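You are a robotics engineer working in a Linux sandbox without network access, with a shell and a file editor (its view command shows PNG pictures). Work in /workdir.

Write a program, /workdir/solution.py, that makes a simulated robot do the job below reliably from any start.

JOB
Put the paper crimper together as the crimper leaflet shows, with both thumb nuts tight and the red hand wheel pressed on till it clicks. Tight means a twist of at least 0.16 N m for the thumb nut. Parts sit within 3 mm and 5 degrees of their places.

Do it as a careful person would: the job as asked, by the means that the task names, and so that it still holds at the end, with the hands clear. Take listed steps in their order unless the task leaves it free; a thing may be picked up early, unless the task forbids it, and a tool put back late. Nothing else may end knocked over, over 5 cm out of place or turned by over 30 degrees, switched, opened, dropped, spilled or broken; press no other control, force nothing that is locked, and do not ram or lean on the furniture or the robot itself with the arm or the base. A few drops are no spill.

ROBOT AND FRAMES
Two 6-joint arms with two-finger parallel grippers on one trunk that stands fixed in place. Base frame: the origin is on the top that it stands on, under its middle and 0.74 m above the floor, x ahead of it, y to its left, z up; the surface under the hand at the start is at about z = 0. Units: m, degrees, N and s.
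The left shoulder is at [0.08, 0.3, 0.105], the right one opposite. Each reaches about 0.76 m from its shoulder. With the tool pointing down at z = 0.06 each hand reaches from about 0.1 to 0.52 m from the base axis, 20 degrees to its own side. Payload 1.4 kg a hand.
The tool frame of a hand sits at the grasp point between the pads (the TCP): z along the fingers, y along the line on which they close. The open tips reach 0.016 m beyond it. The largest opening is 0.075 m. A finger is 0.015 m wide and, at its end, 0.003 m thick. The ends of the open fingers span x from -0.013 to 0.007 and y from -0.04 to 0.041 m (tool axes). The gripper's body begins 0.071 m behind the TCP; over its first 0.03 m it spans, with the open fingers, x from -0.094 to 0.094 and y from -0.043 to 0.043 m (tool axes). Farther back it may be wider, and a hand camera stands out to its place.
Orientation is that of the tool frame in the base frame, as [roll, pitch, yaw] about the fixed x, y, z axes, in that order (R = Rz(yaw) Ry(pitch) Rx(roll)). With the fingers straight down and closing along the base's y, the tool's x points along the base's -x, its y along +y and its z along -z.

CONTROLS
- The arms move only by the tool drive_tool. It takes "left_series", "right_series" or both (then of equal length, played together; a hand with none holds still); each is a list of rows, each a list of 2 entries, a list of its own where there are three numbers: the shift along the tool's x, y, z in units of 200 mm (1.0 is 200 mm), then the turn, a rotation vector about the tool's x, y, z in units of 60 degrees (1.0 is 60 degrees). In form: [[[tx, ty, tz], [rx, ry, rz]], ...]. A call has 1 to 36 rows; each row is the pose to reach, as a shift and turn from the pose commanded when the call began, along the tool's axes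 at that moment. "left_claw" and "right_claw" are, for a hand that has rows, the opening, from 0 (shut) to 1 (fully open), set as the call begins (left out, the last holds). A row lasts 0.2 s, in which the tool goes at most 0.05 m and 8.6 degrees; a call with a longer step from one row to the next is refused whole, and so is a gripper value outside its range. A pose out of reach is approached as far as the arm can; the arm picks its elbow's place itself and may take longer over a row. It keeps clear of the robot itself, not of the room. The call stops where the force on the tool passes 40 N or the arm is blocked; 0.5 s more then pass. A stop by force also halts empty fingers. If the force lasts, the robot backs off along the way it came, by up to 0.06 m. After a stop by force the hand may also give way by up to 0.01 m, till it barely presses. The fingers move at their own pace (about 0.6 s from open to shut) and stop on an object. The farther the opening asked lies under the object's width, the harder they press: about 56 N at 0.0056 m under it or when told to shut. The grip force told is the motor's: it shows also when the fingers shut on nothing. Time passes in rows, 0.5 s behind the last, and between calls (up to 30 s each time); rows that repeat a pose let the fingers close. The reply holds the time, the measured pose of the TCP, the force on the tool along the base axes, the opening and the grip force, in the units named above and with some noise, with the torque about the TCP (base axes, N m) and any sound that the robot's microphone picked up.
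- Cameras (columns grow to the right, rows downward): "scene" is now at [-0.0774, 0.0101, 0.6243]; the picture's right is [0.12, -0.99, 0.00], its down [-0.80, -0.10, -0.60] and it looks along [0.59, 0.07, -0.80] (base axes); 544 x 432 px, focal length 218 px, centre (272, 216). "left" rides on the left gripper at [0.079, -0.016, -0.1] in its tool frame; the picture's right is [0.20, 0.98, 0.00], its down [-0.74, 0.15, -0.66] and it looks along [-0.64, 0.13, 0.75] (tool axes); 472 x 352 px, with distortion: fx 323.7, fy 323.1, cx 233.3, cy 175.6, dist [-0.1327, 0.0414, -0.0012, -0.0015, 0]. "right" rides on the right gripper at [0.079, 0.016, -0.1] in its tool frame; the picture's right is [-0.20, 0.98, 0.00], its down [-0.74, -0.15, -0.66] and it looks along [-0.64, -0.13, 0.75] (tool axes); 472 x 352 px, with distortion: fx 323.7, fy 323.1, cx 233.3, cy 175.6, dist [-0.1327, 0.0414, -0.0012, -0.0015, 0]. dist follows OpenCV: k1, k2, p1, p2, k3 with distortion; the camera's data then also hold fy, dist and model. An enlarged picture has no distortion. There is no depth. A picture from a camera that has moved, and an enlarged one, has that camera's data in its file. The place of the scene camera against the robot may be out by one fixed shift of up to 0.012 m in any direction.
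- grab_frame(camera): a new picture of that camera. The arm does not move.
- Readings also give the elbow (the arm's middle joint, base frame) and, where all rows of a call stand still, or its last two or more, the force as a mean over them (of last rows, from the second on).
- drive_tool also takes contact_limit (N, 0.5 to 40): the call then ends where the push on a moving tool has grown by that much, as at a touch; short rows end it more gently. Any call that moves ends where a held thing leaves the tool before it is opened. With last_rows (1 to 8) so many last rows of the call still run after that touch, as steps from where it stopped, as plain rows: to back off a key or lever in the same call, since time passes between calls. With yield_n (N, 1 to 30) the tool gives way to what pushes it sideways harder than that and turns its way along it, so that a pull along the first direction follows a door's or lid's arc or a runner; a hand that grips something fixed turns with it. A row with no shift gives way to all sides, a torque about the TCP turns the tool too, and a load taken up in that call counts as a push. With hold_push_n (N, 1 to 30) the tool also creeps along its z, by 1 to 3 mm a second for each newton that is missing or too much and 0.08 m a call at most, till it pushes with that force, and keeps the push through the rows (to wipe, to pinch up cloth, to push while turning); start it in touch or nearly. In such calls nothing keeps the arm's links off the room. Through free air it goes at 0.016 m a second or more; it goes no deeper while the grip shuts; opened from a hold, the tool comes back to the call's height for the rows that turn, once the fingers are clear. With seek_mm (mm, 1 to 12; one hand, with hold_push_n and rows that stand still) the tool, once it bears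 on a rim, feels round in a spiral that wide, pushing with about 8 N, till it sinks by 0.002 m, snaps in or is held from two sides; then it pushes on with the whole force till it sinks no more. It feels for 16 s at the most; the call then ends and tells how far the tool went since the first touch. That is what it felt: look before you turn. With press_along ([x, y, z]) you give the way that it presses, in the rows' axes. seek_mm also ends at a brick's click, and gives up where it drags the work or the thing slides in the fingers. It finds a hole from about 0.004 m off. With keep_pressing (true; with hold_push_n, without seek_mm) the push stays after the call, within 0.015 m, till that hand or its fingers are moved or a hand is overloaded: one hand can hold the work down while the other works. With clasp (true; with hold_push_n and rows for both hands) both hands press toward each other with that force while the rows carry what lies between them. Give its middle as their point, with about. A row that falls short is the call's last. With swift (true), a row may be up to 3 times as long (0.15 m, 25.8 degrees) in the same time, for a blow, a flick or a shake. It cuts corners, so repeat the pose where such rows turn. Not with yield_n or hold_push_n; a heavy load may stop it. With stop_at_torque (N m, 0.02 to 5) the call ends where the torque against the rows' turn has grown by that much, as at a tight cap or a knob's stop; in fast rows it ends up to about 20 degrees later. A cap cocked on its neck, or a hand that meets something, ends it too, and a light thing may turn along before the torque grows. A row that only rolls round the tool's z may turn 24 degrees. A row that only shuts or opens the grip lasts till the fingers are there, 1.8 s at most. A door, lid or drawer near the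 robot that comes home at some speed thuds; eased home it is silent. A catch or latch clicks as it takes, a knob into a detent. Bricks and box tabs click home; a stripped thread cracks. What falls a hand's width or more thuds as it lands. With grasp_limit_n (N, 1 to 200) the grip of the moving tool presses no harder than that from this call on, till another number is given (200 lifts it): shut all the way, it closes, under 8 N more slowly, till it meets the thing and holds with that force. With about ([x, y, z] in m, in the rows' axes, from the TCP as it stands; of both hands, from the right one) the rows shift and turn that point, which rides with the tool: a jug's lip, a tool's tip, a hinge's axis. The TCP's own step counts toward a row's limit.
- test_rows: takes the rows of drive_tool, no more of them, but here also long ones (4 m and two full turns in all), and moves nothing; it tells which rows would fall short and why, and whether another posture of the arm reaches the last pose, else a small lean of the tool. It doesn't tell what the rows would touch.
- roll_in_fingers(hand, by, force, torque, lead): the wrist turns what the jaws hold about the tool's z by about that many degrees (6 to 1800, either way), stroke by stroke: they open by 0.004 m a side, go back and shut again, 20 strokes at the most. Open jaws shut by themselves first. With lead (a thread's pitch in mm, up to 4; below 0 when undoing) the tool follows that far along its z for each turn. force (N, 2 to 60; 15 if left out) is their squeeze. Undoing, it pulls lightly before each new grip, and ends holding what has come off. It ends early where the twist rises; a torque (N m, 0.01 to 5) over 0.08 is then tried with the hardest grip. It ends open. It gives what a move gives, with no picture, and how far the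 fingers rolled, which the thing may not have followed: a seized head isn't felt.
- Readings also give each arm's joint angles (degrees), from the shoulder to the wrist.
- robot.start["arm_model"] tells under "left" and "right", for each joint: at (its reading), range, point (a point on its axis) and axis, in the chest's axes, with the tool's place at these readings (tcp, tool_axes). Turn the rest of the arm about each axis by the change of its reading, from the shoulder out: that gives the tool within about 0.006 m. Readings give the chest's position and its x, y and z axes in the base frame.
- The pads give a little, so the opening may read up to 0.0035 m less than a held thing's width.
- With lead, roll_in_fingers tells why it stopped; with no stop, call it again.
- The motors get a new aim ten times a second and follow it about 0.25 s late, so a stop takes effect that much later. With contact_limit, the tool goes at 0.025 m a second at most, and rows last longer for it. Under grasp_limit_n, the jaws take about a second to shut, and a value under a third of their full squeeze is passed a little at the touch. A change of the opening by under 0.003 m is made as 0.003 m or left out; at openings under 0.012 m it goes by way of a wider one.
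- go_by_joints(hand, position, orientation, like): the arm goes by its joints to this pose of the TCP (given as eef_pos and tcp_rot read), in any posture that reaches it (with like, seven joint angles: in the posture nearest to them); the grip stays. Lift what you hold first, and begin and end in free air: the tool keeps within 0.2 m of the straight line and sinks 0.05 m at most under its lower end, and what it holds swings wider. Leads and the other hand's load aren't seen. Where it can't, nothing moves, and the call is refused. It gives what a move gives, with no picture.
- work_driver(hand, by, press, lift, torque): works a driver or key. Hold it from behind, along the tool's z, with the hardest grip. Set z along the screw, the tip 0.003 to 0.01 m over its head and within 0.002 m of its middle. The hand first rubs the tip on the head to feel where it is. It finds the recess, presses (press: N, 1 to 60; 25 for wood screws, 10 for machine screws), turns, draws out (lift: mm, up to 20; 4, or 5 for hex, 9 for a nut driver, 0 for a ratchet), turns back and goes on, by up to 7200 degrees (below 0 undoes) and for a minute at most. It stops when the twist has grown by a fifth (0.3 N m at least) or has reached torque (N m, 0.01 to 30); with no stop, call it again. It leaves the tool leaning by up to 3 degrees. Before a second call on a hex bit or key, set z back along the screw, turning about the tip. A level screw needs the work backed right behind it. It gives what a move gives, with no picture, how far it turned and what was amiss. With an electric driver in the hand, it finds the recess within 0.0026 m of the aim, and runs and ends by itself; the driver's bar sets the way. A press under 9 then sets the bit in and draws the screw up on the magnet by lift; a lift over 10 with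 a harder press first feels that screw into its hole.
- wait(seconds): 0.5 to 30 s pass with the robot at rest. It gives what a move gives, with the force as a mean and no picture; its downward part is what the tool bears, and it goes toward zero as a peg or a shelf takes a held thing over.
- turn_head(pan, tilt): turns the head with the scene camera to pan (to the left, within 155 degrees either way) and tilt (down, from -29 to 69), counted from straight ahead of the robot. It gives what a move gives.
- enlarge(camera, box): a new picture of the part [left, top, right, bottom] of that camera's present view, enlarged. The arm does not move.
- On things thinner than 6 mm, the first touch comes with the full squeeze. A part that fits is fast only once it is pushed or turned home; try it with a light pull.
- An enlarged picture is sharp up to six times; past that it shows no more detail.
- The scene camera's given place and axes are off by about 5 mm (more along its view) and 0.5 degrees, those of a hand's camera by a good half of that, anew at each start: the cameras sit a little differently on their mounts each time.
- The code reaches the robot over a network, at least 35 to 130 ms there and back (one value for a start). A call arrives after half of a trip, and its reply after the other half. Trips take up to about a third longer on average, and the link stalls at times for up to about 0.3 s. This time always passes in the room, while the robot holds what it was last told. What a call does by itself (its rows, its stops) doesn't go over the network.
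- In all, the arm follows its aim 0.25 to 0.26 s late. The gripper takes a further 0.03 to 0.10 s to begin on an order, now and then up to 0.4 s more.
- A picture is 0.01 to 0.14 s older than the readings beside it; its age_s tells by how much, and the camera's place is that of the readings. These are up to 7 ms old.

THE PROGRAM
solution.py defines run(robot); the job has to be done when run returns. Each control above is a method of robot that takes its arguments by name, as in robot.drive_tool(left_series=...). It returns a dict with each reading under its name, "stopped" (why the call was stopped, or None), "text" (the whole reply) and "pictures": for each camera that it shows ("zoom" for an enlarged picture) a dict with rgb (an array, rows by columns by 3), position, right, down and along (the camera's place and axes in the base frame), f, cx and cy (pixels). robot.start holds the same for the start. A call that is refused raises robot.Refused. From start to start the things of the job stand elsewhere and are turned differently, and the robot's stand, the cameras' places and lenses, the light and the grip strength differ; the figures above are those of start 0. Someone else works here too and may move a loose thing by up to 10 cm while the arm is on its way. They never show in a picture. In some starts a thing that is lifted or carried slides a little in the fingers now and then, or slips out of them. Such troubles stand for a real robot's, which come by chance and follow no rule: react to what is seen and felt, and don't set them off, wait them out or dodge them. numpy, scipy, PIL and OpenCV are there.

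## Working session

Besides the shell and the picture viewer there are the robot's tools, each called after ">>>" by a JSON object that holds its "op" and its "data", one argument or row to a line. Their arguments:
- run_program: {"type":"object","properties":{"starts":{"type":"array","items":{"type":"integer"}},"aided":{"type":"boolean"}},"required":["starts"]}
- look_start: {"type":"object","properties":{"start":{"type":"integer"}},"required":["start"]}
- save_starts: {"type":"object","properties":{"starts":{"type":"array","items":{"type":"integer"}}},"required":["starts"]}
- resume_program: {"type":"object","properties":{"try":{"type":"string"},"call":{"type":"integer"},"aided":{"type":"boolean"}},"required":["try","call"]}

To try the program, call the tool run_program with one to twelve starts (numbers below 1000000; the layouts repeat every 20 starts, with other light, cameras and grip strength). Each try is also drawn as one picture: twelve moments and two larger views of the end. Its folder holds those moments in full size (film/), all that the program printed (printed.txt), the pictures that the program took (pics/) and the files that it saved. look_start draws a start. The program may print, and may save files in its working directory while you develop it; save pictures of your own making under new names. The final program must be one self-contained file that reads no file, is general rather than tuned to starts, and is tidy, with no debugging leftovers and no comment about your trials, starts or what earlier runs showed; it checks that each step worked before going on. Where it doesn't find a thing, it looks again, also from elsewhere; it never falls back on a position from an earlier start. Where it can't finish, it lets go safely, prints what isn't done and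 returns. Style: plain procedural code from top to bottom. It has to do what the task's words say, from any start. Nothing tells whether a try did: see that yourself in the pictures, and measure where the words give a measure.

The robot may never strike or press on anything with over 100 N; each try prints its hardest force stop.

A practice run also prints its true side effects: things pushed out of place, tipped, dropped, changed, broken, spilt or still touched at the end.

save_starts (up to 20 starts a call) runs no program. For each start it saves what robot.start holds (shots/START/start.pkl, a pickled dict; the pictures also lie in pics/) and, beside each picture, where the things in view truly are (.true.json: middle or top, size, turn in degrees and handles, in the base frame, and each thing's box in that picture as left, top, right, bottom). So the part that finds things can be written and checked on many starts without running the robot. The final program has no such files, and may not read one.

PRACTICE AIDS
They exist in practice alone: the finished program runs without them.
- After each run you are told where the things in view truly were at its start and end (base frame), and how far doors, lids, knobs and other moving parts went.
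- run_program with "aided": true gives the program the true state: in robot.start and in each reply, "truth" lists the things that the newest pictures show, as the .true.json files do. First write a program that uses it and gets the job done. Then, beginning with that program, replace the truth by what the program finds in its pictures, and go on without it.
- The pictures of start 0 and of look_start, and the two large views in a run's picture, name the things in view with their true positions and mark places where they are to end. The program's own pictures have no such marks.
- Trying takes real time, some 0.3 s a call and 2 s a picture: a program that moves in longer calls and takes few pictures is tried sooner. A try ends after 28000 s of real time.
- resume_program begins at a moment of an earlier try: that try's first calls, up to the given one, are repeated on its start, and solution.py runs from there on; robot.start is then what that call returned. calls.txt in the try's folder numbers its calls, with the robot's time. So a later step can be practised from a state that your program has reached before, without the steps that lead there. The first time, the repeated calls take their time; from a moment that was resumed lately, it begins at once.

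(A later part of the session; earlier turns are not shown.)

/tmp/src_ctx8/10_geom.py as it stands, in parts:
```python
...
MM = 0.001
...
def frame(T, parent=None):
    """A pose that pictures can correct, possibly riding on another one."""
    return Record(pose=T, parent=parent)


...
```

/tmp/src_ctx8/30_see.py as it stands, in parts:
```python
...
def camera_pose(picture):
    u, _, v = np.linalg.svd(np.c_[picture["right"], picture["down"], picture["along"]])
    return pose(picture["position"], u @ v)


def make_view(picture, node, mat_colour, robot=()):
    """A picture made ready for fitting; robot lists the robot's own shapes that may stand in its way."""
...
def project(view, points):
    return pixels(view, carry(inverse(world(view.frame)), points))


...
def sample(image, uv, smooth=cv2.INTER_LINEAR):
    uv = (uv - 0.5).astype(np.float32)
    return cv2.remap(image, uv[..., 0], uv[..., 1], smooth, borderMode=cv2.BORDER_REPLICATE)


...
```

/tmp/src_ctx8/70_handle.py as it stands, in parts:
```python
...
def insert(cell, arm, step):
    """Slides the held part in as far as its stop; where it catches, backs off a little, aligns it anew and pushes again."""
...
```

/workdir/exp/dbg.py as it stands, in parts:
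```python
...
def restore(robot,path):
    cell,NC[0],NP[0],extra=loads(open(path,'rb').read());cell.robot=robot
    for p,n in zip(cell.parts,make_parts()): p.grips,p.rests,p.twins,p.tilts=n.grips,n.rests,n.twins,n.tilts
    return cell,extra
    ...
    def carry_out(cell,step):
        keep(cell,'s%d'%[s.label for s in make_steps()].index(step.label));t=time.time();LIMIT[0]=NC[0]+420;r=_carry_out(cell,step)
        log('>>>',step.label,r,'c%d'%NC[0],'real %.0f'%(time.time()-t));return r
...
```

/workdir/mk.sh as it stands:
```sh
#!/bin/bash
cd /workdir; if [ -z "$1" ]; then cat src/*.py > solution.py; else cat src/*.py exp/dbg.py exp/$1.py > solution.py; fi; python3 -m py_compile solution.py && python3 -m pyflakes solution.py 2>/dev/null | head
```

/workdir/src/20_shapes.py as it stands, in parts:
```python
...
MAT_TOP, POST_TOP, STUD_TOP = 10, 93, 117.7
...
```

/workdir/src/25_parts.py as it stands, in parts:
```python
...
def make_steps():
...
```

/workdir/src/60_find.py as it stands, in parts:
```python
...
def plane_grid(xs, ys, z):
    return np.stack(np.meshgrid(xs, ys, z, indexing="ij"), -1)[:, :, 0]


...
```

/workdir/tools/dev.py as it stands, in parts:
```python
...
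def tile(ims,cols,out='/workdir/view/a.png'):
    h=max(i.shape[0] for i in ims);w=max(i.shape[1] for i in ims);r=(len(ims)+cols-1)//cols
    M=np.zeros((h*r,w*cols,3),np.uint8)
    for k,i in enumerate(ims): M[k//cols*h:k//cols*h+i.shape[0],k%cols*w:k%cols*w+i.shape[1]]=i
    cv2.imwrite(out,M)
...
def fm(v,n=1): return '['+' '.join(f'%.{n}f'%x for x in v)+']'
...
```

```bash
cd /workdir && awk '/kept s3/,/kept s4/' runs/034_start25/log.txt | grep -vE '^   [nbt] ' | cut -c1-190 | head -70
```

```text
== kept s3 at call 220
> choose c225 right pressure block direct right c2.4 w14 22/5>0/5 op 16 16 from [-79 -143 31 0 -0 22] cpu0
 L27 c230 press ok sup 0.98/165 0.98/165 0.99/206 0.96/505 dT [1.2 -0.1 -0.6 0.0 -0.1 -0.2] dP [0.4 -0.5 -0.7 0.1 -3.9 2.2] at [-78.0 -143.4 30.6 0.9 -4.0 24.1]
   s [-3.2 -0.6 -28.8] short [-0.7 0.2 -1.6 0.0 0.5 0.2] F [-0 0 1] w 29.9
 L28 c234 press ok sup 0.95/179 0.99/179 0.91/141 0.94/442 dT [-0.6 0.8 -0.4 0.1 0.1 0.2] dP [0.1 -0.2 -0.3 0.3 -0.2 0.0] at [-77.9 -143.4 30.3 1.2 -4.1 24.1]
   s [0.0 -0.8 -15.6] short [-0.3 -1.1 -10.1 0.2 -0.1 -0.4] F [-1 2 3] w 29.9
 L29 c238 press ok sup 0.95/179 0.99/179 0.93/128 0.93/415 dT [0.4 -0.4 0.2 -0.0 -0.1 -0.1] dP [0.0 0.1 -0.2 0.2 -0.2 0.1] at [-77.8 -143.4 30.0 1.4 -4.2 24.3]
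> take c243 False cpu1
> free_hand c243 None cpu0
> search c248 pressure block True [-79 -143 32 0 -0 22] cpu1
> choose c248 right pressure block direct right c4.0 w46 113/15>90/15 op 16 16 from [-79 -143 32 0 -0 22] cpu1
 L30 c253 press ok sup 0.79/230 0.80/230 0.81/133 0.88/415 dT [-1.0 3.1 0.9 0.2 0.0 0.1] dP [0.9 -1.0 -2.1 0.7 -4.3 2.4] at [-77.6 -143.5 29.8 1.6 -4.2 24.8]
   s [1.7 -3.4 -32.4] short [0.0 -1.0 -4.7 -0.3 -0.2 -0.2] F [-0 -1 0] w 61.9
 L31 c257 press ok sup 1.00/230 1.00/230 0.46/50 0.82/349 dT [0.2 -0.2 0.5 -0.0 -0.0 -0.3] dP [0.1 0.2 0.3 0.3 0.1 0.4] at [-77.6 -143.3 30.1 1.9 -4.0 25.2]
   s [-0.1 -0.6 -18.9] short [1.8 1.3 -2.8 0.2 -0.6 0.1] F [1 1 -1] w 61.9
 L32 c261 press ok sup 1.00/230 1.00/230 0.26/20 0.86/304 dT [-0.1 0.2 0.4 0.0 0.0 0.0] dP [-0.1 -0.1 0.2 -0.2 0.0 -0.0] at [-77.6 -143.4 30.3 1.7 -4.0 25.1]
> take c265 True cpu1
   s [0.0 0.0 40.0] short [-0.6 0.4 -4.1 -0.0 -0.1 0.1] F [-1 2 -0] w 45.5
 L33 c274 press ok sup 0.99/213 0.98/215 0.13/39 0.79/630 dT [-0.5 -0.3 0.6 -0.3 -0.1 0.1] dP [-0.0 -1.0 0.8 -0.5 -1.7 1.2] at [1.4 -56.2 143.1 -0.6 -1.4 1.4]
   s [-1.1 1.1 -15.0] short [0.6 -0.1 -5.2 0.1 0.0 -0.3] F [0 0 -3] w 45.5
 L34 c284 press ok sup 0.97/213 0.98/222 0.15/40 0.82/604 dT [0.3 -0.4 0.6 -0.1 -0.1 -0.1] dP [0.0 0.1 -0.1 -0.2 -0.0 0.0] at [1.5 -55.2 131.9 -1.7 1.7 -0.8]
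 L35 c293 press ok sup 0.98/213 0.97/217 0.15/40 0.81/601 dT [0.3 -0.6 0.2 -0.2 -0.1 -0.1] dP [-0.0 -0.1 0.1 0.0 0.0 0.0] at [1.2 -55.2 131.7 -1.5 1.6 -0.5]
 L36 c302 press ok sup 0.98/213 0.98/222 0.16/40 0.81/592 dT [-0.3 0.1 0.4 -0.0 0.0 0.0] dP [-0.0 0.1 -0.1 0.0 0.0 -0.0] at [0.2 -54.7 128.9 -1.4 2.0 -0.2]
 L37 c311 press ok sup 0.99/213 0.98/221 0.14/39 0.80/606 dT [0.0 -0.4 0.2 -0.1 -0.0 -0.0] dP [0.0 -0.1 0.1 0.1 0.0 0.0] at [0.4 -55.5 133.8 -0.3 -0.2 0.3]
   s [-0.4 0.4 -5.6] short [-0.6 0.7 -5.8 0.0 -0.0 0.1] F [2 0 0] w 45.5
 L38 c321 press ok sup 0.98/213 0.98/222 0.13/41 0.82/591 dT [0.0 -0.2 0.2 -0.0 0.0 -0.1] dP [0.0 0.1 -0.0 -0.0 0.0 -0.0] at [1.3 -55.1 129.2 -1.1 2.3 -1.5]
 L39 c330 press ok sup 0.99/213 0.98/218 0.14/40 0.82/608 dT [-0.0 -0.0 0.2 -0.1 0.0 0.0] dP [-0.0 -0.0 0.0 -0.1 0.0 0.0] at [0.3 -54.9 134.3 0.2 0.5 -0.2]
   s [-0.4 -0.1 -6.1] short [0.4 0.3 -5.7 -0.4 -0.1 0.2] F [-2 -1 -1] w 45.5
 L40 c340 press ok sup 0.98/213 0.98/222 0.18/43 0.79/574 dT [-0.1 -0.2 0.0 -0.1 -0.0 -0.0] dP [0.0 0.2 -0.2 0.0 -0.0 -0.1] at [-2.5 -56.5 131.0 -1.3 2.8 -0.4]
   s [-0.8 -0.8 -10.0] short [3.1 1.5 -9.4 -0.2 -0.2 0.2] F [-1 1 3] w 45.5
 L41 c351 press ok sup 0.99/213 0.98/213 0.13/39 0.82/532 dT [-0.5 -0.0 0.6 -0.2 -0.1 0.1] dP [0.0 -0.1 0.1 0.1 0.0 -0.0] at [-3.7 -56.6 123.7 0.0 0.2 -0.1]
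   s [0.0 0.0 4.0] short [-0.2 -0.3 -6.1 0.0 -0.0 0.0] F [0 1 0] w 45.5
 L42 c355 press ok sup 0.98/213 0.98/218 0.14/39 0.81/588 dT [-0.0 -0.0 -0.1 -0.0 0.0 0.0] dP [-0.0 -0.0 -0.0 -0.1 0.1 0.0] at [-3.6 -56.4 133.7 -0.1 0.3 -0.0]
   s [3.6 1.4 -5.5] short [2.5 1.1 -2.4 0.5 -0.8 -0.0] F [-1 -1 -3] w 45.5
 L43 c365 press ok sup 0.98/213 0.98/216 0.14/40 0.81/609 dT [-0.0 -0.2 0.4 -0.0 -0.0 -0.1] dP [0.0 -0.0 0.0 0.1 0.0 -0.0] at [-0.2 -55.1 134.6 0.0 0.3 0.5]
   s [0.2 0.1 -6.4] short [-0.1 -0.1 -5.2 -0.1 -0.1 -0.3] F [2 1 -0] w 45.5
 L44 c375 press ok sup 0.97/213 0.98/221 0.14/40 0.81/611 dT [0.1 -0.6 0.0 -0.1 -0.0 0.1] dP [-0.0 0.0 -0.0 0.1 -0.0 -0.0] at [0.4 -55.5 133.5 -0.2 0.5 -0.6]
   s [-0.5 0.5 -5.3] short [-0.2 0.2 -6.7 -0.2 0.3 -0.0] F [0 -0 0] w 45.5
 L45 c385 press ok sup 0.98/213 0.99/214 0.11/40 0.80/560 dT [-0.2 -0.1 0.1 -0.0 0.0 -0.1] dP [0.0 -0.0 0.0 -0.2 -0.0 -0.0] at [-3.1 -56.8 128.3 -1.9 2.9 -0.3]
 L46 c394 press ok sup 0.98/213 0.98/218 0.13/40 0.81/612 dT [-0.1 0.0 0.1 -0.0 -0.0 0.1] dP [-0.0 0.0 -0.0 0.1 0.1 0.0] at [-0.1 -55.0 134.6 -0.3 0.4 -0.1]
   s [0.0 -0.1 -6.4] short [-0.2 -0.2 -6.0 -0.1 0.3 0.0] F [0 -1 -2] w 45.5
 L47 c404 press ok sup 0.97/213 0.98/222 0.15/40 0.81/601 dT [0.0 -0.4 -0.1 -0.1 -0.0 -0.0] dP [0.0 0.0 -0.0 0.0 -0.0 -0.1] at [0.7 -54.8 129.1 -1.0 1.5 0.3]
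 L48 c413 press ok sup 0.97/213 0.98/213 0.12/39 0.81/609 dT [-0.1 0.1 0.1 -0.0 0.0 0.0] dP [-0.0 -0.1 0.1 -0.1 0.0 0.0] at [-0.9 -55.3 134.5 -0.2 0.2 0.1]
   s [0.8 0.3 -6.3] short [0.3 -0.3 -5.1 0.1 -0.0 -0.1] F [1 1 0] w 45.5
 L49 c423 press ok sup 0.97/213 0.98/221 0.13/40 0.81/610 dT [0.0 -0.5 -0.2 -0.1 0.0 -0.1] dP [-0.0 0.0 -0.0 0.1 -0.0 -0.0] at [0.3 -55.3 133.0 -0.5 0.4 -0.6]
   s [-0.4 0.2 -4.8] short [-0.4 -0.3 -4.9 0.3 -0.3 0.1] F [0 -0 -1] w 45.5
   s [0.1 0.5 -10.0] short [0.6 0.6 -5.3 0.2 -0.0 0.0] F [-0 0 -1] w 45.5
   s [0.6 0.6 -10.0] short [0.9 0.8 -8.6 0.3 -0.1 0.0] F [2 1 3] w 45.5
 L50 c436 press ok sup 0.99/213 0.98/220 0.12/39 0.82/553 dT [-0.4 0.1 0.3 -0.1 -0.0 0.2] dP [0.0 0.1 -0.1 0.0 0.0 -0.0] at [-1.3 -55.7 123.1 -0.3 0.1 0.1]
   s [0.0 0.0 4.0] short [-0.1 -0.2 -4.6 0.1 -0.2 0.0] F [2 0 -0] w 45.5
 L51 c440 press ok sup 0.98/213 0.98/222 0.13/40 0.82/599 dT [0.1 0.0 -0.1 -0.0 0.0 0.0] dP [-0.0 0.0 -0.0 -0.0 0.0 -0.0] at [-1.1 -55.5 131.6 -0.5 0.3 0.1]
 L52 c449 press ok sup 0.98/213 0.98/222 0.14/40 0.82/586 dT [0.3 -0.7 -0.2 -0.1 -0.0 -0.1] dP [0.0 -0.0 0.0 -0.0 0.0 0.0] at [-0.1 -56.1 129.2 -1.8 1.9 -0.9]
 L53 c458 press ok sup 0.98/213 0.98/222 0.12/39 0.82/607 dT [0.0 -0.3 -0.0 -0.1 -0.0 -0.1] dP [-0.0 -0.1 0.1 0.0 0.0 -0.0] at [0.6 -55.5 132.2 -0.7 0.2 -0.4]
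 L54 c467 press ok sup 0.98/213 0.98/222 0.13/40 0.81/606 dT [0.1 -0.0 0.0 -0.0 -0.0 0.0] dP [-0.0 0.0 -0.0 -0.1 0.0 -0.0] at [0.6 -55.0 131.9 -1.7 2.0 -1.3]
 L55 c476 press ok sup 0.98/213 0.98/222 0.15/40 0.82/597 dT [-0.0 0.0 -0.0 -0.0 0.0 -0.0] dP [0.0 0.1 -0.1 0.0 0.0 -0.0] at [0.1 -54.9 130.0 -1.7 2.2 -1.5]
 L56 c485 press ok sup 0.99/213 0.98/221 0.13/39 0.81/605 dT [-0.3 0.1 0.1 -0.0 0.0 0.0] dP [-0.0 -0.1 0.1 0.2 -0.0 -0.0] at [-0.5 -54.7 134.0 -0.3 0.2 1.2]
   s [0.4 -0.4 -5.8] short [1.3 -0.5 -5.3 -0.1 0.1 0.1] F [-2 -1 -3] w 45.5
 L57 c495 press ok sup 0.99/213 0.98/222 0.13/39 0.81/604 dT [0.4 -0.3 -0.1 -0.1 -0.1 0.0] dP [0.0 0.0 -0.0 -0.0 -0.0 -0.0] at [-0.3 -55.7 133.5 -0.6 0.2 0.4]
   s [0.2 0.6 -5.3] short [0.2 -0.2 -4.7 0.2 -0.0 -0.2] F [-1 -1 -3] w 45.5
 L58 c505 press ok sup 0.99/213 0.98/222 0.14/40 0.81/607 dT [0.1 0.0 -0.0 -0.0 -0.0 0.1] dP [0.0 -0.0 0.0 -0.0 0.0 -0.0] at [-0.0 -54.8 133.5 -0.5 0.4 0.7]
   s [-0.1 -0.3 -5.3] short [0.8 -0.3 -5.1 0.2 -0.3 -0.3] F [0 0 -0] w 45.5
   s [-0.8 -0.8 -10.0] short [0.5 0.1 -6.3 0.2 -0.3 -0.3] F [3 1 1] w 45.5
   s [0.4 0.1 -10.0] short [0.6 0.1 -5.5 0.2 -0.2 -0.1] F [2 -0 -0] w 45.5
   s [0.6 0.1 -10.0] short [0.7 0.2 -6.3 0.2 -0.2 -0.0] F [2 0 1] w 45.5
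   s [0.7 0.2 -10.0] short [0.7 0.2 -6.7 0.1 -0.1 0.0] F [2 1 2] w 45.5
   s [0.7 0.2 -10.0] short [0.6 0.2 -6.0 0.2 -0.2 0.0] F [0 0 -0] w 45.5
   s [0.6 0.2 -10.0] short [0.6 0.2 -5.2 0.1 -0.2 0.1] F [2 -0 0] w 45.5
   s [0.6 0.2 -5.2] short [0.5 0.2 -5.2 0.1 -0.2 0.0] F [3 -0 1] w 45.5
 L59 c523 press ok sup 0.99/200 0.99/209 0.15/39 0.81/554 dT [-0.1 -1.1 -0.3 -0.1 -0.1 0.0] dP [0.1 -0.2 0.1 -0.5 0.0 0.0] at [-0.6 -56.7 101.2 -0.6 0.2 -0.0]
   s [0.0 0.0 4.0] short [0.1 -0.1 -5.3 -0.1 0.2 -0.1] F [-2 -1 -3] w 45.5
```

```bash
cd /workdir && awk '/kept s3/,/kept s4/' runs/034_start25/log.txt | head -24 | cut -c1-190; cat > exp/e35.py <<'E'

def run(robot):
    cell,_=restore(robot,'/workdir/runs/034_start25/s3.pkl')
    global call
    c0=call
    def call(cell,control,**k):
        r=c0(cell,control,**k)
        if control=='drive_tool' and NC[0]>230: print(NC[0],r['text'][:900].replace('\n',' | '),[k for k in r if not k.startswith(('left','right'))])
        if NC[0]>=241: raise SystemExit
        return r
    carry_out(cell,make_steps()[3])
E
./mk.sh e35
```

```text
== kept s3 at call 220
> choose c225 right pressure block direct right c2.4 w14 22/5>0/5 op 16 16 from [-79 -143 31 0 -0 22] cpu0
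 L27 c230 press ok sup 0.98/165 0.98/165 0.99/206 0.96/505 dT [1.2 -0.1 -0.6 0.0 -0.1 -0.2] dP [0.4 -0.5 -0.7 0.1 -3.9 2.2] at [-78.0 -143.4 30.6 0.9 -4.0 24.1]
   s [-3.2 -0.6 -28.8] short [-0.7 0.2 -1.6 0.0 0.5 0.2] F [-0 0 1] w 29.9
 L28 c234 press ok sup 0.95/179 0.99/179 0.91/141 0.94/442 dT [-0.6 0.8 -0.4 0.1 0.1 0.2] dP [0.1 -0.2 -0.3 0.3 -0.2 0.0] at [-77.9 -143.4 30.3 1.2 -4.1 24.1]
   s [0.0 -0.8 -15.6] short [-0.3 -1.1 -10.1 0.2 -0.1 -0.4] F [-1 2 3] w 29.9
 L29 c238 press ok sup 0.95/179 0.99/179 0.93/128 0.93/415 dT [0.4 -0.4 0.2 -0.0 -0.1 -0.1] dP [0.0 0.1 -0.2 0.2 -0.2 0.1] at [-77.8 -143.4 30.0 1.4 -4.2 24.3]
   n [2.6 -0.4 10.2 -0.4 -0.2 0.2] got [-0.1 -0.0 0.4 -0.0 0.0 -0.0] dq [0.0 0.1 0.0 -0.1 0.0 0.0]
   n [2.8 -0.4 9.8 -0.4 -0.2 0.2] got [0.1 0.0 -0.0 -0.0 0.0 -0.0] dq [0.0 -0.0 0.0 0.0 0.0 0.0]
   n [2.7 -0.4 9.8 -0.4 -0.2 0.2] got [0.1 -0.0 0.1 -0.0 -0.0 -0.0] dq [-0.0 -0.0 0.0 -0.0 -0.0 -0.0]
> take c243 False cpu1
> free_hand c243 None cpu0
   b c248 0.94 [227 -227 35 0 -0 23]
> search c248 pressure block True [-79 -143 32 0 -0 22] cpu1
> choose c248 right pressure block direct right c4.0 w46 113/15>90/15 op 16 16 from [-79 -143 32 0 -0 22] cpu1
 L30 c253 press ok sup 0.79/230 0.80/230 0.81/133 0.88/415 dT [-1.0 3.1 0.9 0.2 0.0 0.1] dP [0.9 -1.0 -2.1 0.7 -4.3 2.4] at [-77.6 -143.5 29.8 1.6 -4.2 24.8]
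   s [1.7 -3.4 -32.4] short [0.0 -1.0 -4.7 -0.3 -0.2 -0.2] F [-0 -1 0] w 61.9
 L31 c257 press ok sup 1.00/230 1.00/230 0.46/50 0.82/349 dT [0.2 -0.2 0.5 -0.0 -0.0 -0.3] dP [0.1 0.2 0.3 0.3 0.1 0.4] at [-77.6 -143.3 30.1 1.9 -4.0 25.2]
   s [-0.1 -0.6 -18.9] short [1.8 1.3 -2.8 0.2 -0.6 0.1] F [1 1 -1] w 61.9
 L32 c261 press ok sup 1.00/230 1.00/230 0.26/20 0.86/304 dT [-0.1 0.2 0.4 0.0 0.0 0.0] dP [-0.1 -0.1 0.2 -0.2 0.0 -0.0] at [-77.6 -143.4 30.3 1.7 -4.0 25.1]
   n [0.8 -2.0 3.1 0.6 0.3 -0.3] got [0.8 1.2 2.9 -1.1 -0.3 0.2] dq [-0.1 1.2 0.0 0.0 -0.1 -0.2]
   n [0.0 -3.2 0.1 1.7 0.5 -0.5] got [-0.4 -1.1 -0.7 0.2 0.0 -0.2] dq [0.4 -0.0 -0.2 -0.0 -0.0 0.2]
   n [0.4 -2.1 0.8 1.5 0.5 -0.3] got [0.4 0.8 1.5 -0.7 -0.1 0.2] dq [-0.3 0.7 -0.0 0.1 0.0 -0.1]
> take c265 True cpu1
```

>>> {"op": "resume_program", "data": {
  "try": "034_start25",
  "call": 220
}}

```text
start 25: the program ran to its end; ended at 288 s after 21 calls; force stops 0; side effects: none; picture: runs/035_start25/film.png
truly, at the start (base frame, m): driving roller middle [0.265, 0.09, 0.024], turned 9.0 degrees; idler roller middle [0.327, 0.096, 0.024], turned -6.0 degrees; pressure block middle [0.228, -0.243, 0.023], turned -66.0 degrees; pressure block middle [0.223, -0.054, 0.023], turned 135.0 degrees; bridge plate middle [0.363, -0.286, 0.023], turned -90.0 degrees; thumb nut middle [0.453, -0.115, 0.017], turned -97.0 degrees; thumb nut middle [0.421, -0.32, 0.017], turned 134.0 degrees; hand wheel middle [0.404, 0.086, 0.03], turned -180.0 degrees; crimper leaflet middle [0.588, -0.18, 0.133], turned -88.0 degrees; crimper project board middle [0.337, -0.1, 0.014], turned -90.0 degrees; crimper stand middle [0.305, -0.1, 0.064], turned -90.0 degrees; purple scrapbook album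 middle [0.617, 0.475, 0.048], turned -95.0 degrees; grey scrapbook album middle [0.617, 0.475, 0.016], turned -87.0 degrees; red twine spool middle [0.677, -0.63, 0.04], turned 90.0 degrees
truly, at the end (base frame, m): driving roller middle [0.305, -0.111, 0.046], turned -180.0 degrees; idler roller middle [0.305, -0.099, 0.073], turned -180.0 degrees; pressure block middle [0.228, -0.243, 0.023], turned -66.0 degrees; pressure block middle [0.305, -0.046, 0.091], turned 90.0 degrees; bridge plate middle [0.363, -0.286, 0.023], turned -90.0 degrees; thumb nut middle [0.453, -0.115, 0.017], turned -97.0 degrees; thumb nut middle [0.421, -0.32, 0.017], turned 134.0 degrees; hand wheel middle [0.404, 0.086, 0.03], turned -180.0 degrees; crimper stand middle [0.305, -0.1, 0.064], turned -90.0 degrees; crimper project board middle [0.337, -0.1, 0.014], turned -90.0 degrees; purple scrapbook album middle [0.617, 0.475, 0.048], turned -95.0 degrees; crimper leaflet middle [0.588, -0.18, 0.133], turned -88.0 degrees; grey scrapbook album middle [0.617, 0.475, 0.016], turned -87.0 degrees
ow: [-0.01, -0.3271, 0.3521] | right hand out of reach, approached as far as the arm can: row 1 (row 1: the arm would meet the robot's body; short by 0.007 m and 0.0 degrees) | right joints allow a turn about the tool's z of: [130.0, 0.0] | chest position: [-0.0001, 0.0, 0.105] | chest axes: [[1.0, 0.0, 0.0], [0.0, 1.0, 0.0], [0.0, ['stopped', 'text', 'time_s', 'chest position', 'chest axes', 'head pan, tilt', 'pictures']
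240 time_s: 286.9 | left_eef_pos: [0.2815, 0.4047, 0.1544] | left_tcp_rot: [178.8, 16.3, -156.2] | left_ft_force: [-1.5, 0.2, -0.4] | left_wrist_torque: [0.01, -0.05, 0.02] | left_grip_width: 0.0427 | left_grip_force: 0.1 | left_joint angles: [-24.5, -11.0, 0.0, 107.1, 67.5, 91.0, -0.7] | left_elbow: [0.033, 0.2871, 0.3638] | right_eef_pos: [0.2269, -0.237, 0.0545] | right_tcp_rot: [-179.8, 11.9, -159.4] | right_ft_force: [0.0, 1.1, 1.8] | right_wrist_torque: [-0.11, 0.09, -0.12] | right_grip_width: 0.0299 | right_grip_force: 0.1 | right_joint angles: [20.9, -21.0, 0.0, 136.8, 52.3, 90.3, 0.2] | right_elbow: [-0.01, -0.3271, 0.3521] | right hand out of reach, approached as far as the arm can: row 1 (row 1: the arm would meet the robot's body; short by 0.007 m and 0.0 degrees) | right joints allow a turn about the tool's z of: [130.0, 0.0] | chest position: [-0.0001, 0.0, 0.105] | chest axes: [[1.0, 0.0, 0.0], [0.0, 1.0, 0.0], [0.0 ['stopped', 'text', 'time_s', 'chest position', 'chest axes', 'head pan, tilt', 'pictures']
241 time_s: 287.7 | left_eef_pos: [0.2815, 0.4047, 0.1544] | left_tcp_rot: [178.8, 16.3, -156.2] | left_ft_force: [-1.2, -0.8, -0.9] | left_wrist_torque: [0.04, -0.02, -0.05] | left_grip_width: 0.0427 | left_grip_force: 0.1 | left_joint angles: [-24.5, -10.9, 0.0, 107.1, 67.5, 91.0, -0.7] | left_elbow: [0.033, 0.2871, 0.3638] | right_eef_pos: [0.2269, -0.237, 0.0544] | right_tcp_rot: [-179.8, 11.9, -159.4] | right_ft_force: [0.1, 2.1, 2.9] | right_wrist_torque: [-0.09, 0.08, -0.09] | right_grip_width: 0.0299 | right_grip_force: 0.1 | right_joint angles: [20.8, -21.0, 0.0, 136.9, 52.3, 90.2, 0.2] | right_elbow: [-0.01, -0.3271, 0.3521] | right hand out of reach, approached as far as the arm can: row 1 (row 1: the arm would meet the robot's body; short by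 0.008 m and 0.0 degrees) | right joints allow a turn about the tool's z of: [130.0, 0.0] | chest position: [-0.0001, 0.0, 0.105] | chest axes: [[1.0, 0.0, 0.0], [0.0, 1.0, 0.0], [0 ['stopped', 'text', 'time_s', 'chest position', 'chest axes', 'head pan, tilt', 'pictures']
```

```bash
cd /workdir && python3 - <<'E'
import cv2,numpy as np
a=[cv2.imread(f'runs/034_start33/pics/{n}.png') for n in ('000_scene','013_scene')]
cv2.imwrite('view/a.png',cv2.resize(np.hstack(a),None,fx=1.3,fy=1.3))
E
ls shots; cat tools/find_test.py | head -30
```

```text
0
1
10
11
12
13
14
15
16
17
18
19
2
3
4
5
6
7
8
9
import sys;sys.path.insert(0,'/workdir/tools')
from dev import *
def test(n):
    m=Mosaic(n);cell=m.cell;cell.room.insert(0,(CHOCKS,cell.stand));cell.stand.parent=None;t=time.time()
    survey(cell,cell.parts);s=[t for t in m.truth if t['name']=='crimper stand'][0]['centre'];o='%d t%.0f'%(n,time.time()-t)
    for p in cell.parts:
        if not p.known: o+=' | %s MISSING'%p.name;continue
        W=inverse(cell.stand.pose)@p.frame.pose;c=carry(W,(p.form.corners.min(0)+p.form.corners.max(0))/2)
        t=min([t for t in m.truth if t['name']==p.name],key=lambda t:np.linalg.norm(np.array(t['centre'])-[s[0],s[1],0]-c))
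        o+=' | %s %s t%.0f/%d'%(p.name[-3:],fm((c-np.array(t['centre'])+[s[0],s[1],0])*1e3,0),angle(W[:3,2],Z),t['tilt']) 
    return o+'\n'
if __name__=='__main__':
    from multiprocessing import Pool
    print(''.join(Pool(2).map(test,[1,4,6,10,12,13,14,15,16,18])))
```

View /workdir/view/a.png

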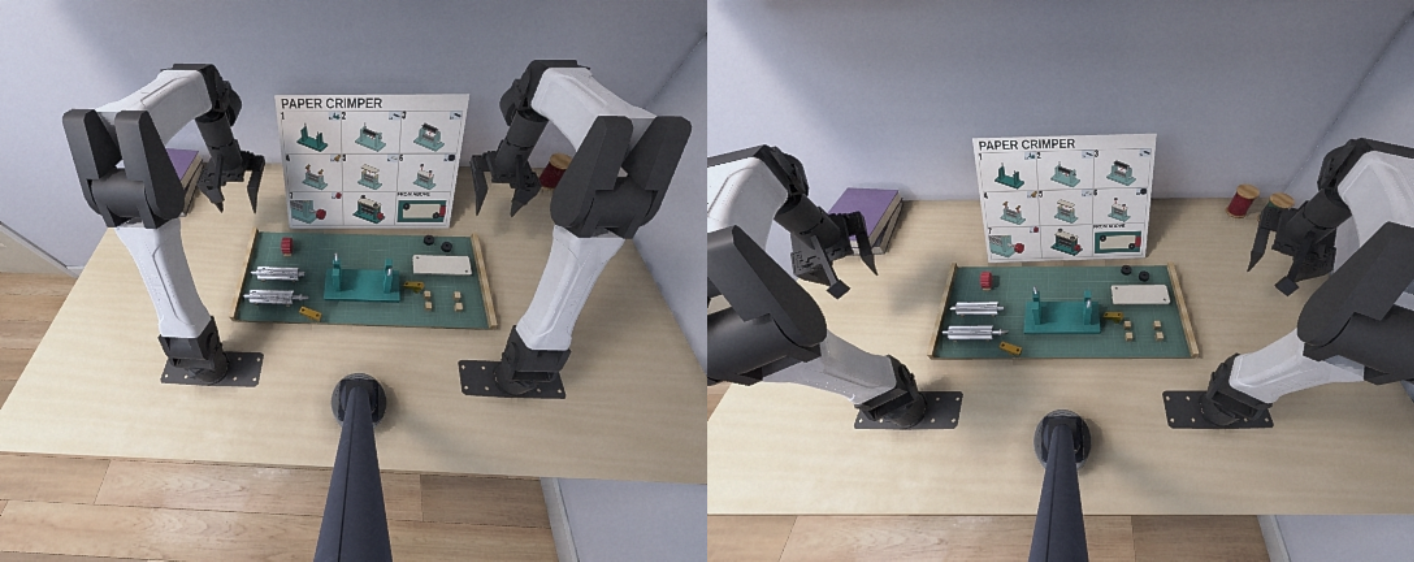

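>>> {"op": "save_starts", "data": {
  "starts": [100,101,102,103,104,105,106,107,108,109,110,111,112,113,114,115,116,117,118,119]
}}

```text
shots/100: start.pkl, pics/000_scene.true.json, pics/000_right.true.json, pics/000_left.true.json
shots/101: start.pkl, pics/000_scene.true.json, pics/000_right.true.json, pics/000_left.true.json
shots/102: start.pkl, pics/000_scene.true.json, pics/000_right.true.json, pics/000_left.true.json
shots/103: start.pkl, pics/000_scene.true.json, pics/000_right.true.json, pics/000_left.true.json
shots/104: start.pkl, pics/000_scene.true.json, pics/000_right.true.json, pics/000_left.true.json
shots/105: start.pkl, pics/000_scene.true.json, pics/000_right.true.json, pics/000_left.true.json
shots/106: start.pkl, pics/000_scene.true.json, pics/000_right.true.json, pics/000_left.true.json
shots/107: start.pkl, pics/000_scene.true.json, pics/000_right.true.json, pics/000_left.true.json
shots/108: start.pkl, pics/000_scene.true.json, pics/000_right.true.json, pics/000_left.true.json
shots/109: start.pkl, pics/000_scene.true.json, pics/000_right.true.json, pics/000_left.true.json
shots/110: start.pkl, pics/000_scene.true.json, pics/000_right.true.json, pics/000_left.true.json
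shots/111: start.pkl, pics/000_scene.true.json, pics/000_right.true.json, pics/000_left.true.json
shots/112: start.pkl, pics/000_scene.true.json, pics/000_right.true.json, pics/000_left.true.json
shots/113: start.pkl, pics/000_scene.true.json, pics/000_right.true.json, pics/000_left.true.json
shots/114: start.pkl, pics/000_scene.true.json, pics/000_right.true.json, pics/000_left.true.json
shots/115: start.pkl, pics/000_scene.true.json, pics/000_right.true.json, pics/000_left.true.json
shots/116: start.pkl, pics/000_scene.true.json, pics/000_right.true.json, pics/000_left.true.json
shots/117: start.pkl, pics/000_scene.true.json, pics/000_right.true.json, pics/000_left.true.json
shots/118: start.pkl, pics/000_scene.true.json, pics/000_right.true.json, pics/000_left.true.json
shots/119: start.pkl, pics/000_scene.true.json, pics/000_right.true.json, pics/000_left.true.json
```

>>> {"op": "save_starts", "data": {
  "starts": [120,121,122,123,124,125,126,127,128,129,130,131,132,133,134,135,136,137,138,33]
}}

```text
shots/120: start.pkl, pics/000_scene.true.json, pics/000_right.true.json, pics/000_left.true.json
shots/121: start.pkl, pics/000_scene.true.json, pics/000_right.true.json, pics/000_left.true.json
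shots/122: start.pkl, pics/000_scene.true.json, pics/000_right.true.json, pics/000_left.true.json
shots/123: start.pkl, pics/000_scene.true.json, pics/000_right.true.json, pics/000_left.true.json
shots/124: start.pkl, pics/000_scene.true.json, pics/000_right.true.json, pics/000_left.true.json
shots/125: start.pkl, pics/000_scene.true.json, pics/000_right.true.json, pics/000_left.true.json
shots/126: start.pkl, pics/000_scene.true.json, pics/000_right.true.json, pics/000_left.true.json
shots/127: start.pkl, pics/000_scene.true.json, pics/000_right.true.json, pics/000_left.true.json
shots/128: start.pkl, pics/000_scene.true.json, pics/000_right.true.json, pics/000_left.true.json
shots/129: start.pkl, pics/000_scene.true.json, pics/000_right.true.json, pics/000_left.true.json
shots/130: start.pkl, pics/000_scene.true.json, pics/000_right.true.json, pics/000_left.true.json
shots/131: start.pkl, pics/000_scene.true.json, pics/000_right.true.json, pics/000_left.true.json
shots/132: start.pkl, pics/000_scene.true.json, pics/000_right.true.json, pics/000_left.true.json
shots/133: start.pkl, pics/000_scene.true.json, pics/000_right.true.json, pics/000_left.true.json
shots/134: start.pkl, pics/000_scene.true.json, pics/000_right.true.json, pics/000_left.true.json
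shots/135: start.pkl, pics/000_scene.true.json, pics/000_right.true.json, pics/000_left.true.json
shots/136: start.pkl, pics/000_scene.true.json, pics/000_right.true.json, pics/000_left.true.json
shots/137: start.pkl, pics/000_scene.true.json, pics/000_right.true.json, pics/000_left.true.json
shots/138: start.pkl, pics/000_scene.true.json, pics/000_right.true.json, pics/000_left.true.json
shots/33: start.pkl, pics/000_scene.true.json, pics/000_right.true.json, pics/000_left.true.json
```

```bash
cd /workdir && export OMP_NUM_THREADS=1 OPENBLAS_NUM_THREADS=1 && cat > /tmp/c.py <<'E'
import sys;sys.path.insert(0,'/workdir/tools')
from dev import *
import os
ims=[]
for n in sorted(map(int,os.listdir('/workdir/shots'))):
    st=pickle.load(open(f'/workdir/shots/{n}/start.pkl','rb'));p=st['pictures']['scene']
    tr={t['name']:t for t in json.load(open(f'/workdir/shots/{n}/pics/000_scene.true.json'))['things']}
    v=make_view(p,frame(camera_pose(p)),(0,0,0));s=np.r_[tr['crimper stand']['centre'][:2],0]
    g=plane_grid(np.arange(-70,140,4),np.arange(-260,260,4),10)*MM+s
    mat=np.median(sample(v.chroma,project(v,g)).reshape(-1,3),0)
    tab=np.median(sample(v.chroma,project(v,plane_grid(np.arange(-160,-120,4),np.arange(-160,160,4),0)*MM+s)).reshape(-1,3),0)
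    pl=sample(v.chroma,project(v,np.array([[tr['bridge plate']['centre']]])))[0,0]
    stand=np.median(sample(v.chroma,project(v,plane_grid(np.arange(-20,20,4),np.arange(-25,25,4),22)*MM+s)).reshape(-1,3),0)
    grid = plane_grid(np.arange(0.05, 0.65, 0.004), np.arange(-0.6, 0.6, 0.004), MAT_TOP * MM)
    c=sample(v.chroma, project(v, grid));old=np.median(c[(c[..., 0] < 0.02) & (c[..., 0] > -0.3) & (c[..., 2] > 3.8)],0)
    c=c.reshape(-1,3);T=np.median(c,0)
    print(n,'mat',fm(mat,2),'tab-mat',fm(tab-mat,2),'plate',fm(pl-mat,2),'stand',fm(stand-mat,2),'old',fm(old-mat,2),'med',fm(T-mat,2))
    if n>=33: ims.append(cv2.resize(p['rgb'][100:330,100:460,::-1],(264,168),interpolation=cv2.INTER_AREA))
tile(ims,5)
E
python3 /tmp/c.py
```

```text
0 mat [-0.10 -0.13 4.57] tab-mat [0.31 -0.09 0.66] plate [0.25 0.00 0.71] stand [-0.46 0.05 0.02] old [0.00 -0.01 0.00] med [0.26 -0.03 0.37]
1 mat [-0.09 -0.11 4.56] tab-mat [0.30 -0.09 0.65] plate [0.25 -0.00 0.72] stand [-0.43 0.03 0.02] old [0.00 -0.01 -0.00] med [0.26 -0.04 0.39]
2 mat [-0.12 -0.14 4.50] tab-mat [0.31 -0.08 0.61] plate [0.25 0.00 0.69] stand [-0.47 0.05 -0.00] old [-0.00 -0.01 0.00] med [0.26 -0.02 0.34]
3 mat [-0.16 -0.08 4.49] tab-mat [0.31 -0.09 0.66] plate [0.25 -0.01 0.71] stand [-0.41 0.03 -0.25] old [0.00 -0.01 -0.01] med [0.26 -0.03 0.35]
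4 mat [-0.21 -0.04 4.62] tab-mat [0.32 -0.09 0.64] plate [0.26 -0.00 0.71] stand [-0.44 0.04 -0.04] old [0.03 0.00 0.06] med [0.26 -0.03 0.37]
5 mat [-0.15 -0.11 4.70] tab-mat [0.30 -0.08 0.58] plate [0.24 0.00 0.67] stand [-0.47 0.05 -0.04] old [0.00 -0.00 0.01] med [0.26 -0.02 0.34]
6 mat [-0.10 -0.13 4.57] tab-mat [0.31 -0.09 0.58] plate [0.25 0.00 0.71] stand [-0.45 0.03 -0.02] old [-0.00 -0.01 -0.01] med [0.26 -0.03 0.33]
7 mat [-0.14 -0.12 4.65] tab-mat [0.31 -0.09 0.64] plate [0.25 0.00 0.72] stand [-0.46 0.04 0.05] old [0.01 -0.01 0.03] med [0.26 -0.04 0.35]
8 mat [-0.13 -0.09 4.60] tab-mat [0.30 -0.09 0.64] plate [0.24 0.00 0.72] stand [-0.44 0.04 0.03] old [0.00 -0.01 -0.02] med [0.26 -0.03 0.36]
9 mat [-0.05 -0.16 4.54] tab-mat [0.30 -0.09 0.59] plate [0.25 0.00 0.71] stand [-0.44 0.03 -0.03] old [-0.00 -0.01 -0.03] med [0.25 -0.03 0.35]
10 mat [-0.16 -0.13 4.58] tab-mat [0.31 -0.08 0.61] plate [0.25 0.01 0.68] stand [-0.45 0.05 -0.02] old [0.00 -0.01 0.02] med [0.26 -0.02 0.31]
11 mat [-0.17 -0.04 4.62] tab-mat [0.31 -0.09 0.64] plate [0.26 -0.00 0.72] stand [-0.42 0.05 -0.15] old [0.00 -0.00 0.01] med [0.25 -0.03 0.36]
12 mat [-0.10 -0.18 4.65] tab-mat [0.30 -0.09 0.57] plate [0.23 -0.00 0.68] stand [-0.45 0.03 -0.00] old [0.00 -0.01 -0.02] med [0.25 -0.03 0.32]
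13 mat [-0.13 -0.10 4.62] tab-mat [0.30 -0.09 0.65] plate [0.24 0.00 0.71] stand [-0.46 0.04 0.02] old [0.00 -0.01 -0.00] med [0.25 -0.02 0.34]
14 mat [-0.12 -0.11 4.51] tab-mat [0.31 -0.09 0.64] plate [0.25 0.00 0.72] stand [-0.46 0.04 0.03] old [0.00 -0.01 -0.00] med [0.26 -0.03 0.36]
15 mat [-0.12 -0.08 4.47] tab-mat [0.31 -0.10 0.64] plate [0.25 -0.00 0.74] stand [-0.45 0.04 -0.00] old [0.00 -0.01 -0.01] med [0.27 -0.03 0.38]
16 mat [-0.14 -0.11 4.67] tab-mat [0.31 -0.09 0.64] plate [0.26 -0.00 0.71] stand [-0.43 0.03 -0.04] old [0.01 -0.01 0.04] med [0.25 -0.04 0.38]
17 mat [-0.13 -0.13 4.75] tab-mat [0.30 -0.09 0.62] plate [0.23 -0.00 0.70] stand [-0.44 0.03 -0.03] old [0.04 -0.01 0.07] med [0.24 -0.03 0.37]
18 mat [-0.19 -0.06 4.58] tab-mat [0.31 -0.09 0.63] plate [0.25 -0.01 0.75] stand [-0.41 0.05 -0.14] old [0.02 -0.00 0.05] med [0.25 -0.03 0.39]
19 mat [-0.15 -0.12 4.57] tab-mat [0.31 -0.09 0.60] plate [0.26 -0.00 0.72] stand [-0.44 0.04 -0.04] old [0.00 -0.01 -0.01] med [0.27 -0.03 0.39]
33 mat [-0.23 -0.02 4.50] tab-mat [0.32 -0.09 0.68] plate [0.26 -0.00 0.73] stand [-0.46 0.05 0.04] old [0.22 0.04 0.18] med [0.26 -0.01 0.39]
100 mat [-0.20 -0.08 4.69] tab-mat [0.31 -0.08 0.63] plate [0.25 0.01 0.70] stand [-0.46 0.05 -0.01] old [0.01 -0.00 0.05] med [0.26 -0.02 0.35]
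101 mat [-0.20 -0.02 4.60] tab-mat [0.31 -0.09 0.64] plate [0.25 -0.01 0.71] stand [-0.44 0.04 -0.02] old [0.05 -0.00 0.08] med [0.26 -0.03 0.37]
102 mat [-0.12 -0.11 4.73] tab-mat [0.30 -0.09 0.64] plate [0.25 -0.00 0.70] stand [-0.46 0.04 0.01] old [0.02 -0.01 0.09] med [0.24 -0.02 0.36]
103 mat [-0.12 -0.15 4.58] tab-mat [0.30 -0.09 0.62] plate [0.25 -0.00 0.72] stand [-0.45 0.03 -0.00] old [0.00 -0.01 -0.03] med [0.26 -0.04 0.36]
104 mat [-0.14 -0.08 4.42] tab-mat [0.31 -0.10 0.63] plate [0.25 -0.00 0.74] stand [-0.43 0.04 -0.09] old [0.00 -0.01 0.01] med [0.28 -0.03 0.39]
105 mat [-0.14 -0.11 4.60] tab-mat [0.31 -0.09 0.58] plate [0.26 0.01 0.67] stand [-0.47 0.05 -0.02] old [0.00 -0.00 0.00] med [0.26 -0.03 0.35]
106 mat [-0.19 -0.12 4.63] tab-mat [0.31 -0.09 0.62] plate [0.25 0.00 0.71] stand [-0.46 0.04 0.01] old [0.01 -0.01 0.02] med [0.26 -0.03 0.32]
107 mat [-0.19 -0.04 4.23] tab-mat [0.32 -0.09 0.66] plate [0.26 -0.00 0.74] stand [-0.46 0.04 0.01] old [0.01 -0.01 0.03] med [0.28 -0.04 0.35]
108 mat [-0.10 -0.14 4.38] tab-mat [0.30 -0.09 0.62] plate [0.23 0.01 0.71] stand [-0.47 0.04 0.02] old [-0.00 -0.01 -0.02] med [0.25 -0.03 0.35]
109 mat [-0.14 -0.10 4.56] tab-mat [0.31 -0.09 0.61] plate [0.25 0.00 0.71] stand [-0.45 0.04 -0.01] old [0.00 -0.01 -0.02] med [0.25 -0.03 0.32]
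110 mat [-0.14 -0.12 4.66] tab-mat [0.30 -0.08 0.59] plate [0.24 0.00 0.68] stand [-0.46 0.05 -0.04] old [0.00 -0.01 0.02] med [0.26 -0.02 0.35]
111 mat [-0.15 -0.11 4.47] tab-mat [0.31 -0.09 0.63] plate [0.25 0.01 0.75] stand [-0.44 0.06 -0.12] old [0.01 -0.01 0.02] med [0.26 -0.03 0.34]
112 mat [-0.12 -0.16 4.61] tab-mat [0.31 -0.09 0.55] plate [0.24 0.01 0.70] stand [-0.46 0.04 0.02] old [0.00 -0.01 -0.01] med [0.26 -0.04 0.33]
113 mat [-0.20 -0.04 4.48] tab-mat [0.32 -0.09 0.66] plate [0.27 0.01 0.73] stand [-0.47 0.05 0.02] old [0.01 -0.00 0.02] med [0.26 -0.01 0.30]
114 mat [-0.19 -0.06 4.65] tab-mat [0.31 -0.09 0.66] plate [0.26 0.00 0.74] stand [-0.45 0.04 0.02] old [0.05 -0.01 0.10] med [0.25 -0.03 0.39]
115 mat [-0.17 -0.10 4.57] tab-mat [0.31 -0.09 0.58] plate [0.25 0.00 0.72] stand [-0.46 0.04 -0.01] old [0.01 -0.01 -0.00] med [0.26 -0.03 0.32]
116 mat [-0.17 -0.09 4.61] tab-mat [0.31 -0.09 0.63] plate [0.25 0.00 0.72] stand [-0.45 0.04 0.01] old [0.00 -0.01 -0.01] med [0.26 -0.03 0.37]
117 mat [-0.12 -0.10 4.62] tab-mat [0.30 -0.09 0.63] plate [0.25 -0.00 0.71] stand [-0.43 0.04 -0.06] old [0.00 -0.01 -0.00] med [0.25 -0.04 0.39]
118 mat [-0.16 -0.06 4.59] tab-mat [0.31 -0.09 0.64] plate [0.26 -0.00 0.73] stand [-0.42 0.04 -0.21] old [0.01 -0.00 0.01] med [0.26 -0.03 0.36]
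119 mat [-0.15 -0.10 4.55] tab-mat [0.31 -0.09 0.60] plate [0.26 -0.00 0.72] stand [-0.44 0.04 -0.00] old [0.00 -0.01 -0.01] med [0.26 -0.03 0.36]
120 mat [-0.17 -0.08 4.81] tab-mat [0.29 -0.08 0.61] plate [0.23 0.01 0.68] stand [-0.46 0.04 -0.00] old [0.09 -0.00 0.11] med [0.24 -0.01 0.34]
121 mat [-0.04 -0.18 4.37] tab-mat [0.30 -0.10 0.65] plate [0.24 0.00 0.74] stand [-0.44 0.04 -0.02] old [-0.00 -0.01 0.01] med [0.26 -0.04 0.42]
122 mat [-0.13 -0.11 4.70] tab-mat [0.30 -0.09 0.63] plate [0.25 0.00 0.69] stand [-0.45 0.04 0.02] old [0.00 -0.01 0.02] med [0.25 -0.02 0.34]
123 mat [-0.12 -0.08 4.57] tab-mat [0.31 -0.09 0.62] plate [0.25 0.00 0.72] stand [-0.45 0.03 -0.00] old [0.00 -0.01 -0.03] med [0.27 -0.04 0.33]
124 mat [-0.15 -0.09 4.57] tab-mat [0.31 -0.09 0.63] plate [0.25 -0.00 0.74] stand [-0.44 0.04 -0.09] old [0.00 -0.01 -0.00] med [0.26 -0.03 0.41]
125 mat [-0.13 -0.08 4.68] tab-mat [0.31 -0.09 0.59] plate [0.25 0.01 0.67] stand [-0.46 0.05 -0.04] old [0.00 -0.00 0.01] med [0.25 -0.02 0.37]
126 mat [-0.23 -0.05 4.52] tab-mat [0.32 -0.09 0.63] plate [0.27 0.00 0.73] stand [-0.45 0.04 -0.10] old [0.23 0.03 0.12] med [0.27 -0.04 0.35]
127 mat [-0.14 -0.09 4.55] tab-mat [0.31 -0.09 0.65] plate [0.25 0.00 0.73] stand [-0.45 0.04 0.01] old [0.00 -0.01 -0.00] med [0.27 -0.04 0.36]
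128 mat [-0.13 -0.15 4.67] tab-mat [0.30 -0.09 0.62] plate [0.24 -0.00 0.72] stand [-0.41 0.03 -0.03] old [0.00 -0.01 -0.02] med [0.25 -0.04 0.36]
129 mat [-0.11 -0.09 4.59] tab-mat [0.31 -0.10 0.62] plate [0.26 -0.00 0.71] stand [-0.44 0.03 -0.00] old [0.00 -0.01 -0.02] med [0.26 -0.04 0.36]
130 mat [-0.10 -0.16 4.62] tab-mat [0.31 -0.08 0.60] plate [0.24 0.01 0.66] stand [-0.47 0.05 -0.04] old [-0.00 -0.01 0.02] med [0.27 -0.02 0.30]
131 mat [-0.10 -0.13 4.69] tab-mat [0.30 -0.09 0.63] plate [0.24 -0.01 0.71] stand [-0.40 0.06 -0.29] old [0.01 -0.01 0.07] med [0.24 -0.03 0.39]
132 mat [-0.16 -0.04 4.73] tab-mat [0.31 -0.09 0.52] plate [0.24 -0.01 0.70] stand [-0.45 0.04 -0.03] old [0.01 -0.01 0.04] med [0.24 -0.02 0.34]
133 mat [-0.14 -0.07 4.61] tab-mat [0.30 -0.09 0.66] plate [0.24 -0.00 0.72] stand [-0.44 0.04 0.02] old [0.00 -0.01 0.00] med [0.25 -0.02 0.34]
134 mat [-0.11 -0.09 4.62] tab-mat [0.30 -0.09 0.60] plate [0.24 -0.00 0.72] stand [-0.44 0.03 -0.01] old [-0.00 -0.01 -0.00] med [0.25 -0.03 0.33]
135 mat [-0.11 -0.11 4.58] tab-mat [0.31 -0.09 0.59] plate [0.25 0.01 0.73] stand [-0.43 0.04 -0.02] old [-0.00 -0.00 -0.00] med [0.25 -0.02 0.33]
136 mat [-0.12 -0.09 4.59] tab-mat [0.31 -0.09 0.64] plate [0.25 -0.00 0.70] stand [-0.44 0.04 -0.02] old [0.00 -0.01 -0.03] med [0.26 -0.04 0.38]
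137 mat [-0.15 -0.07 4.61] tab-mat [0.31 -0.09 0.62] plate [0.25 -0.00 0.71] stand [-0.43 0.03 -0.16] old [0.00 -0.01 0.01] med [0.25 -0.03 0.39]
138 mat [-0.16 -0.09 4.56] tab-mat [0.31 -0.09 0.64] plate [0.25 -0.01 0.72] stand [-0.42 0.05 -0.11] old [0.01 -0.01 0.04] med [0.25 -0.03 0.37]
```

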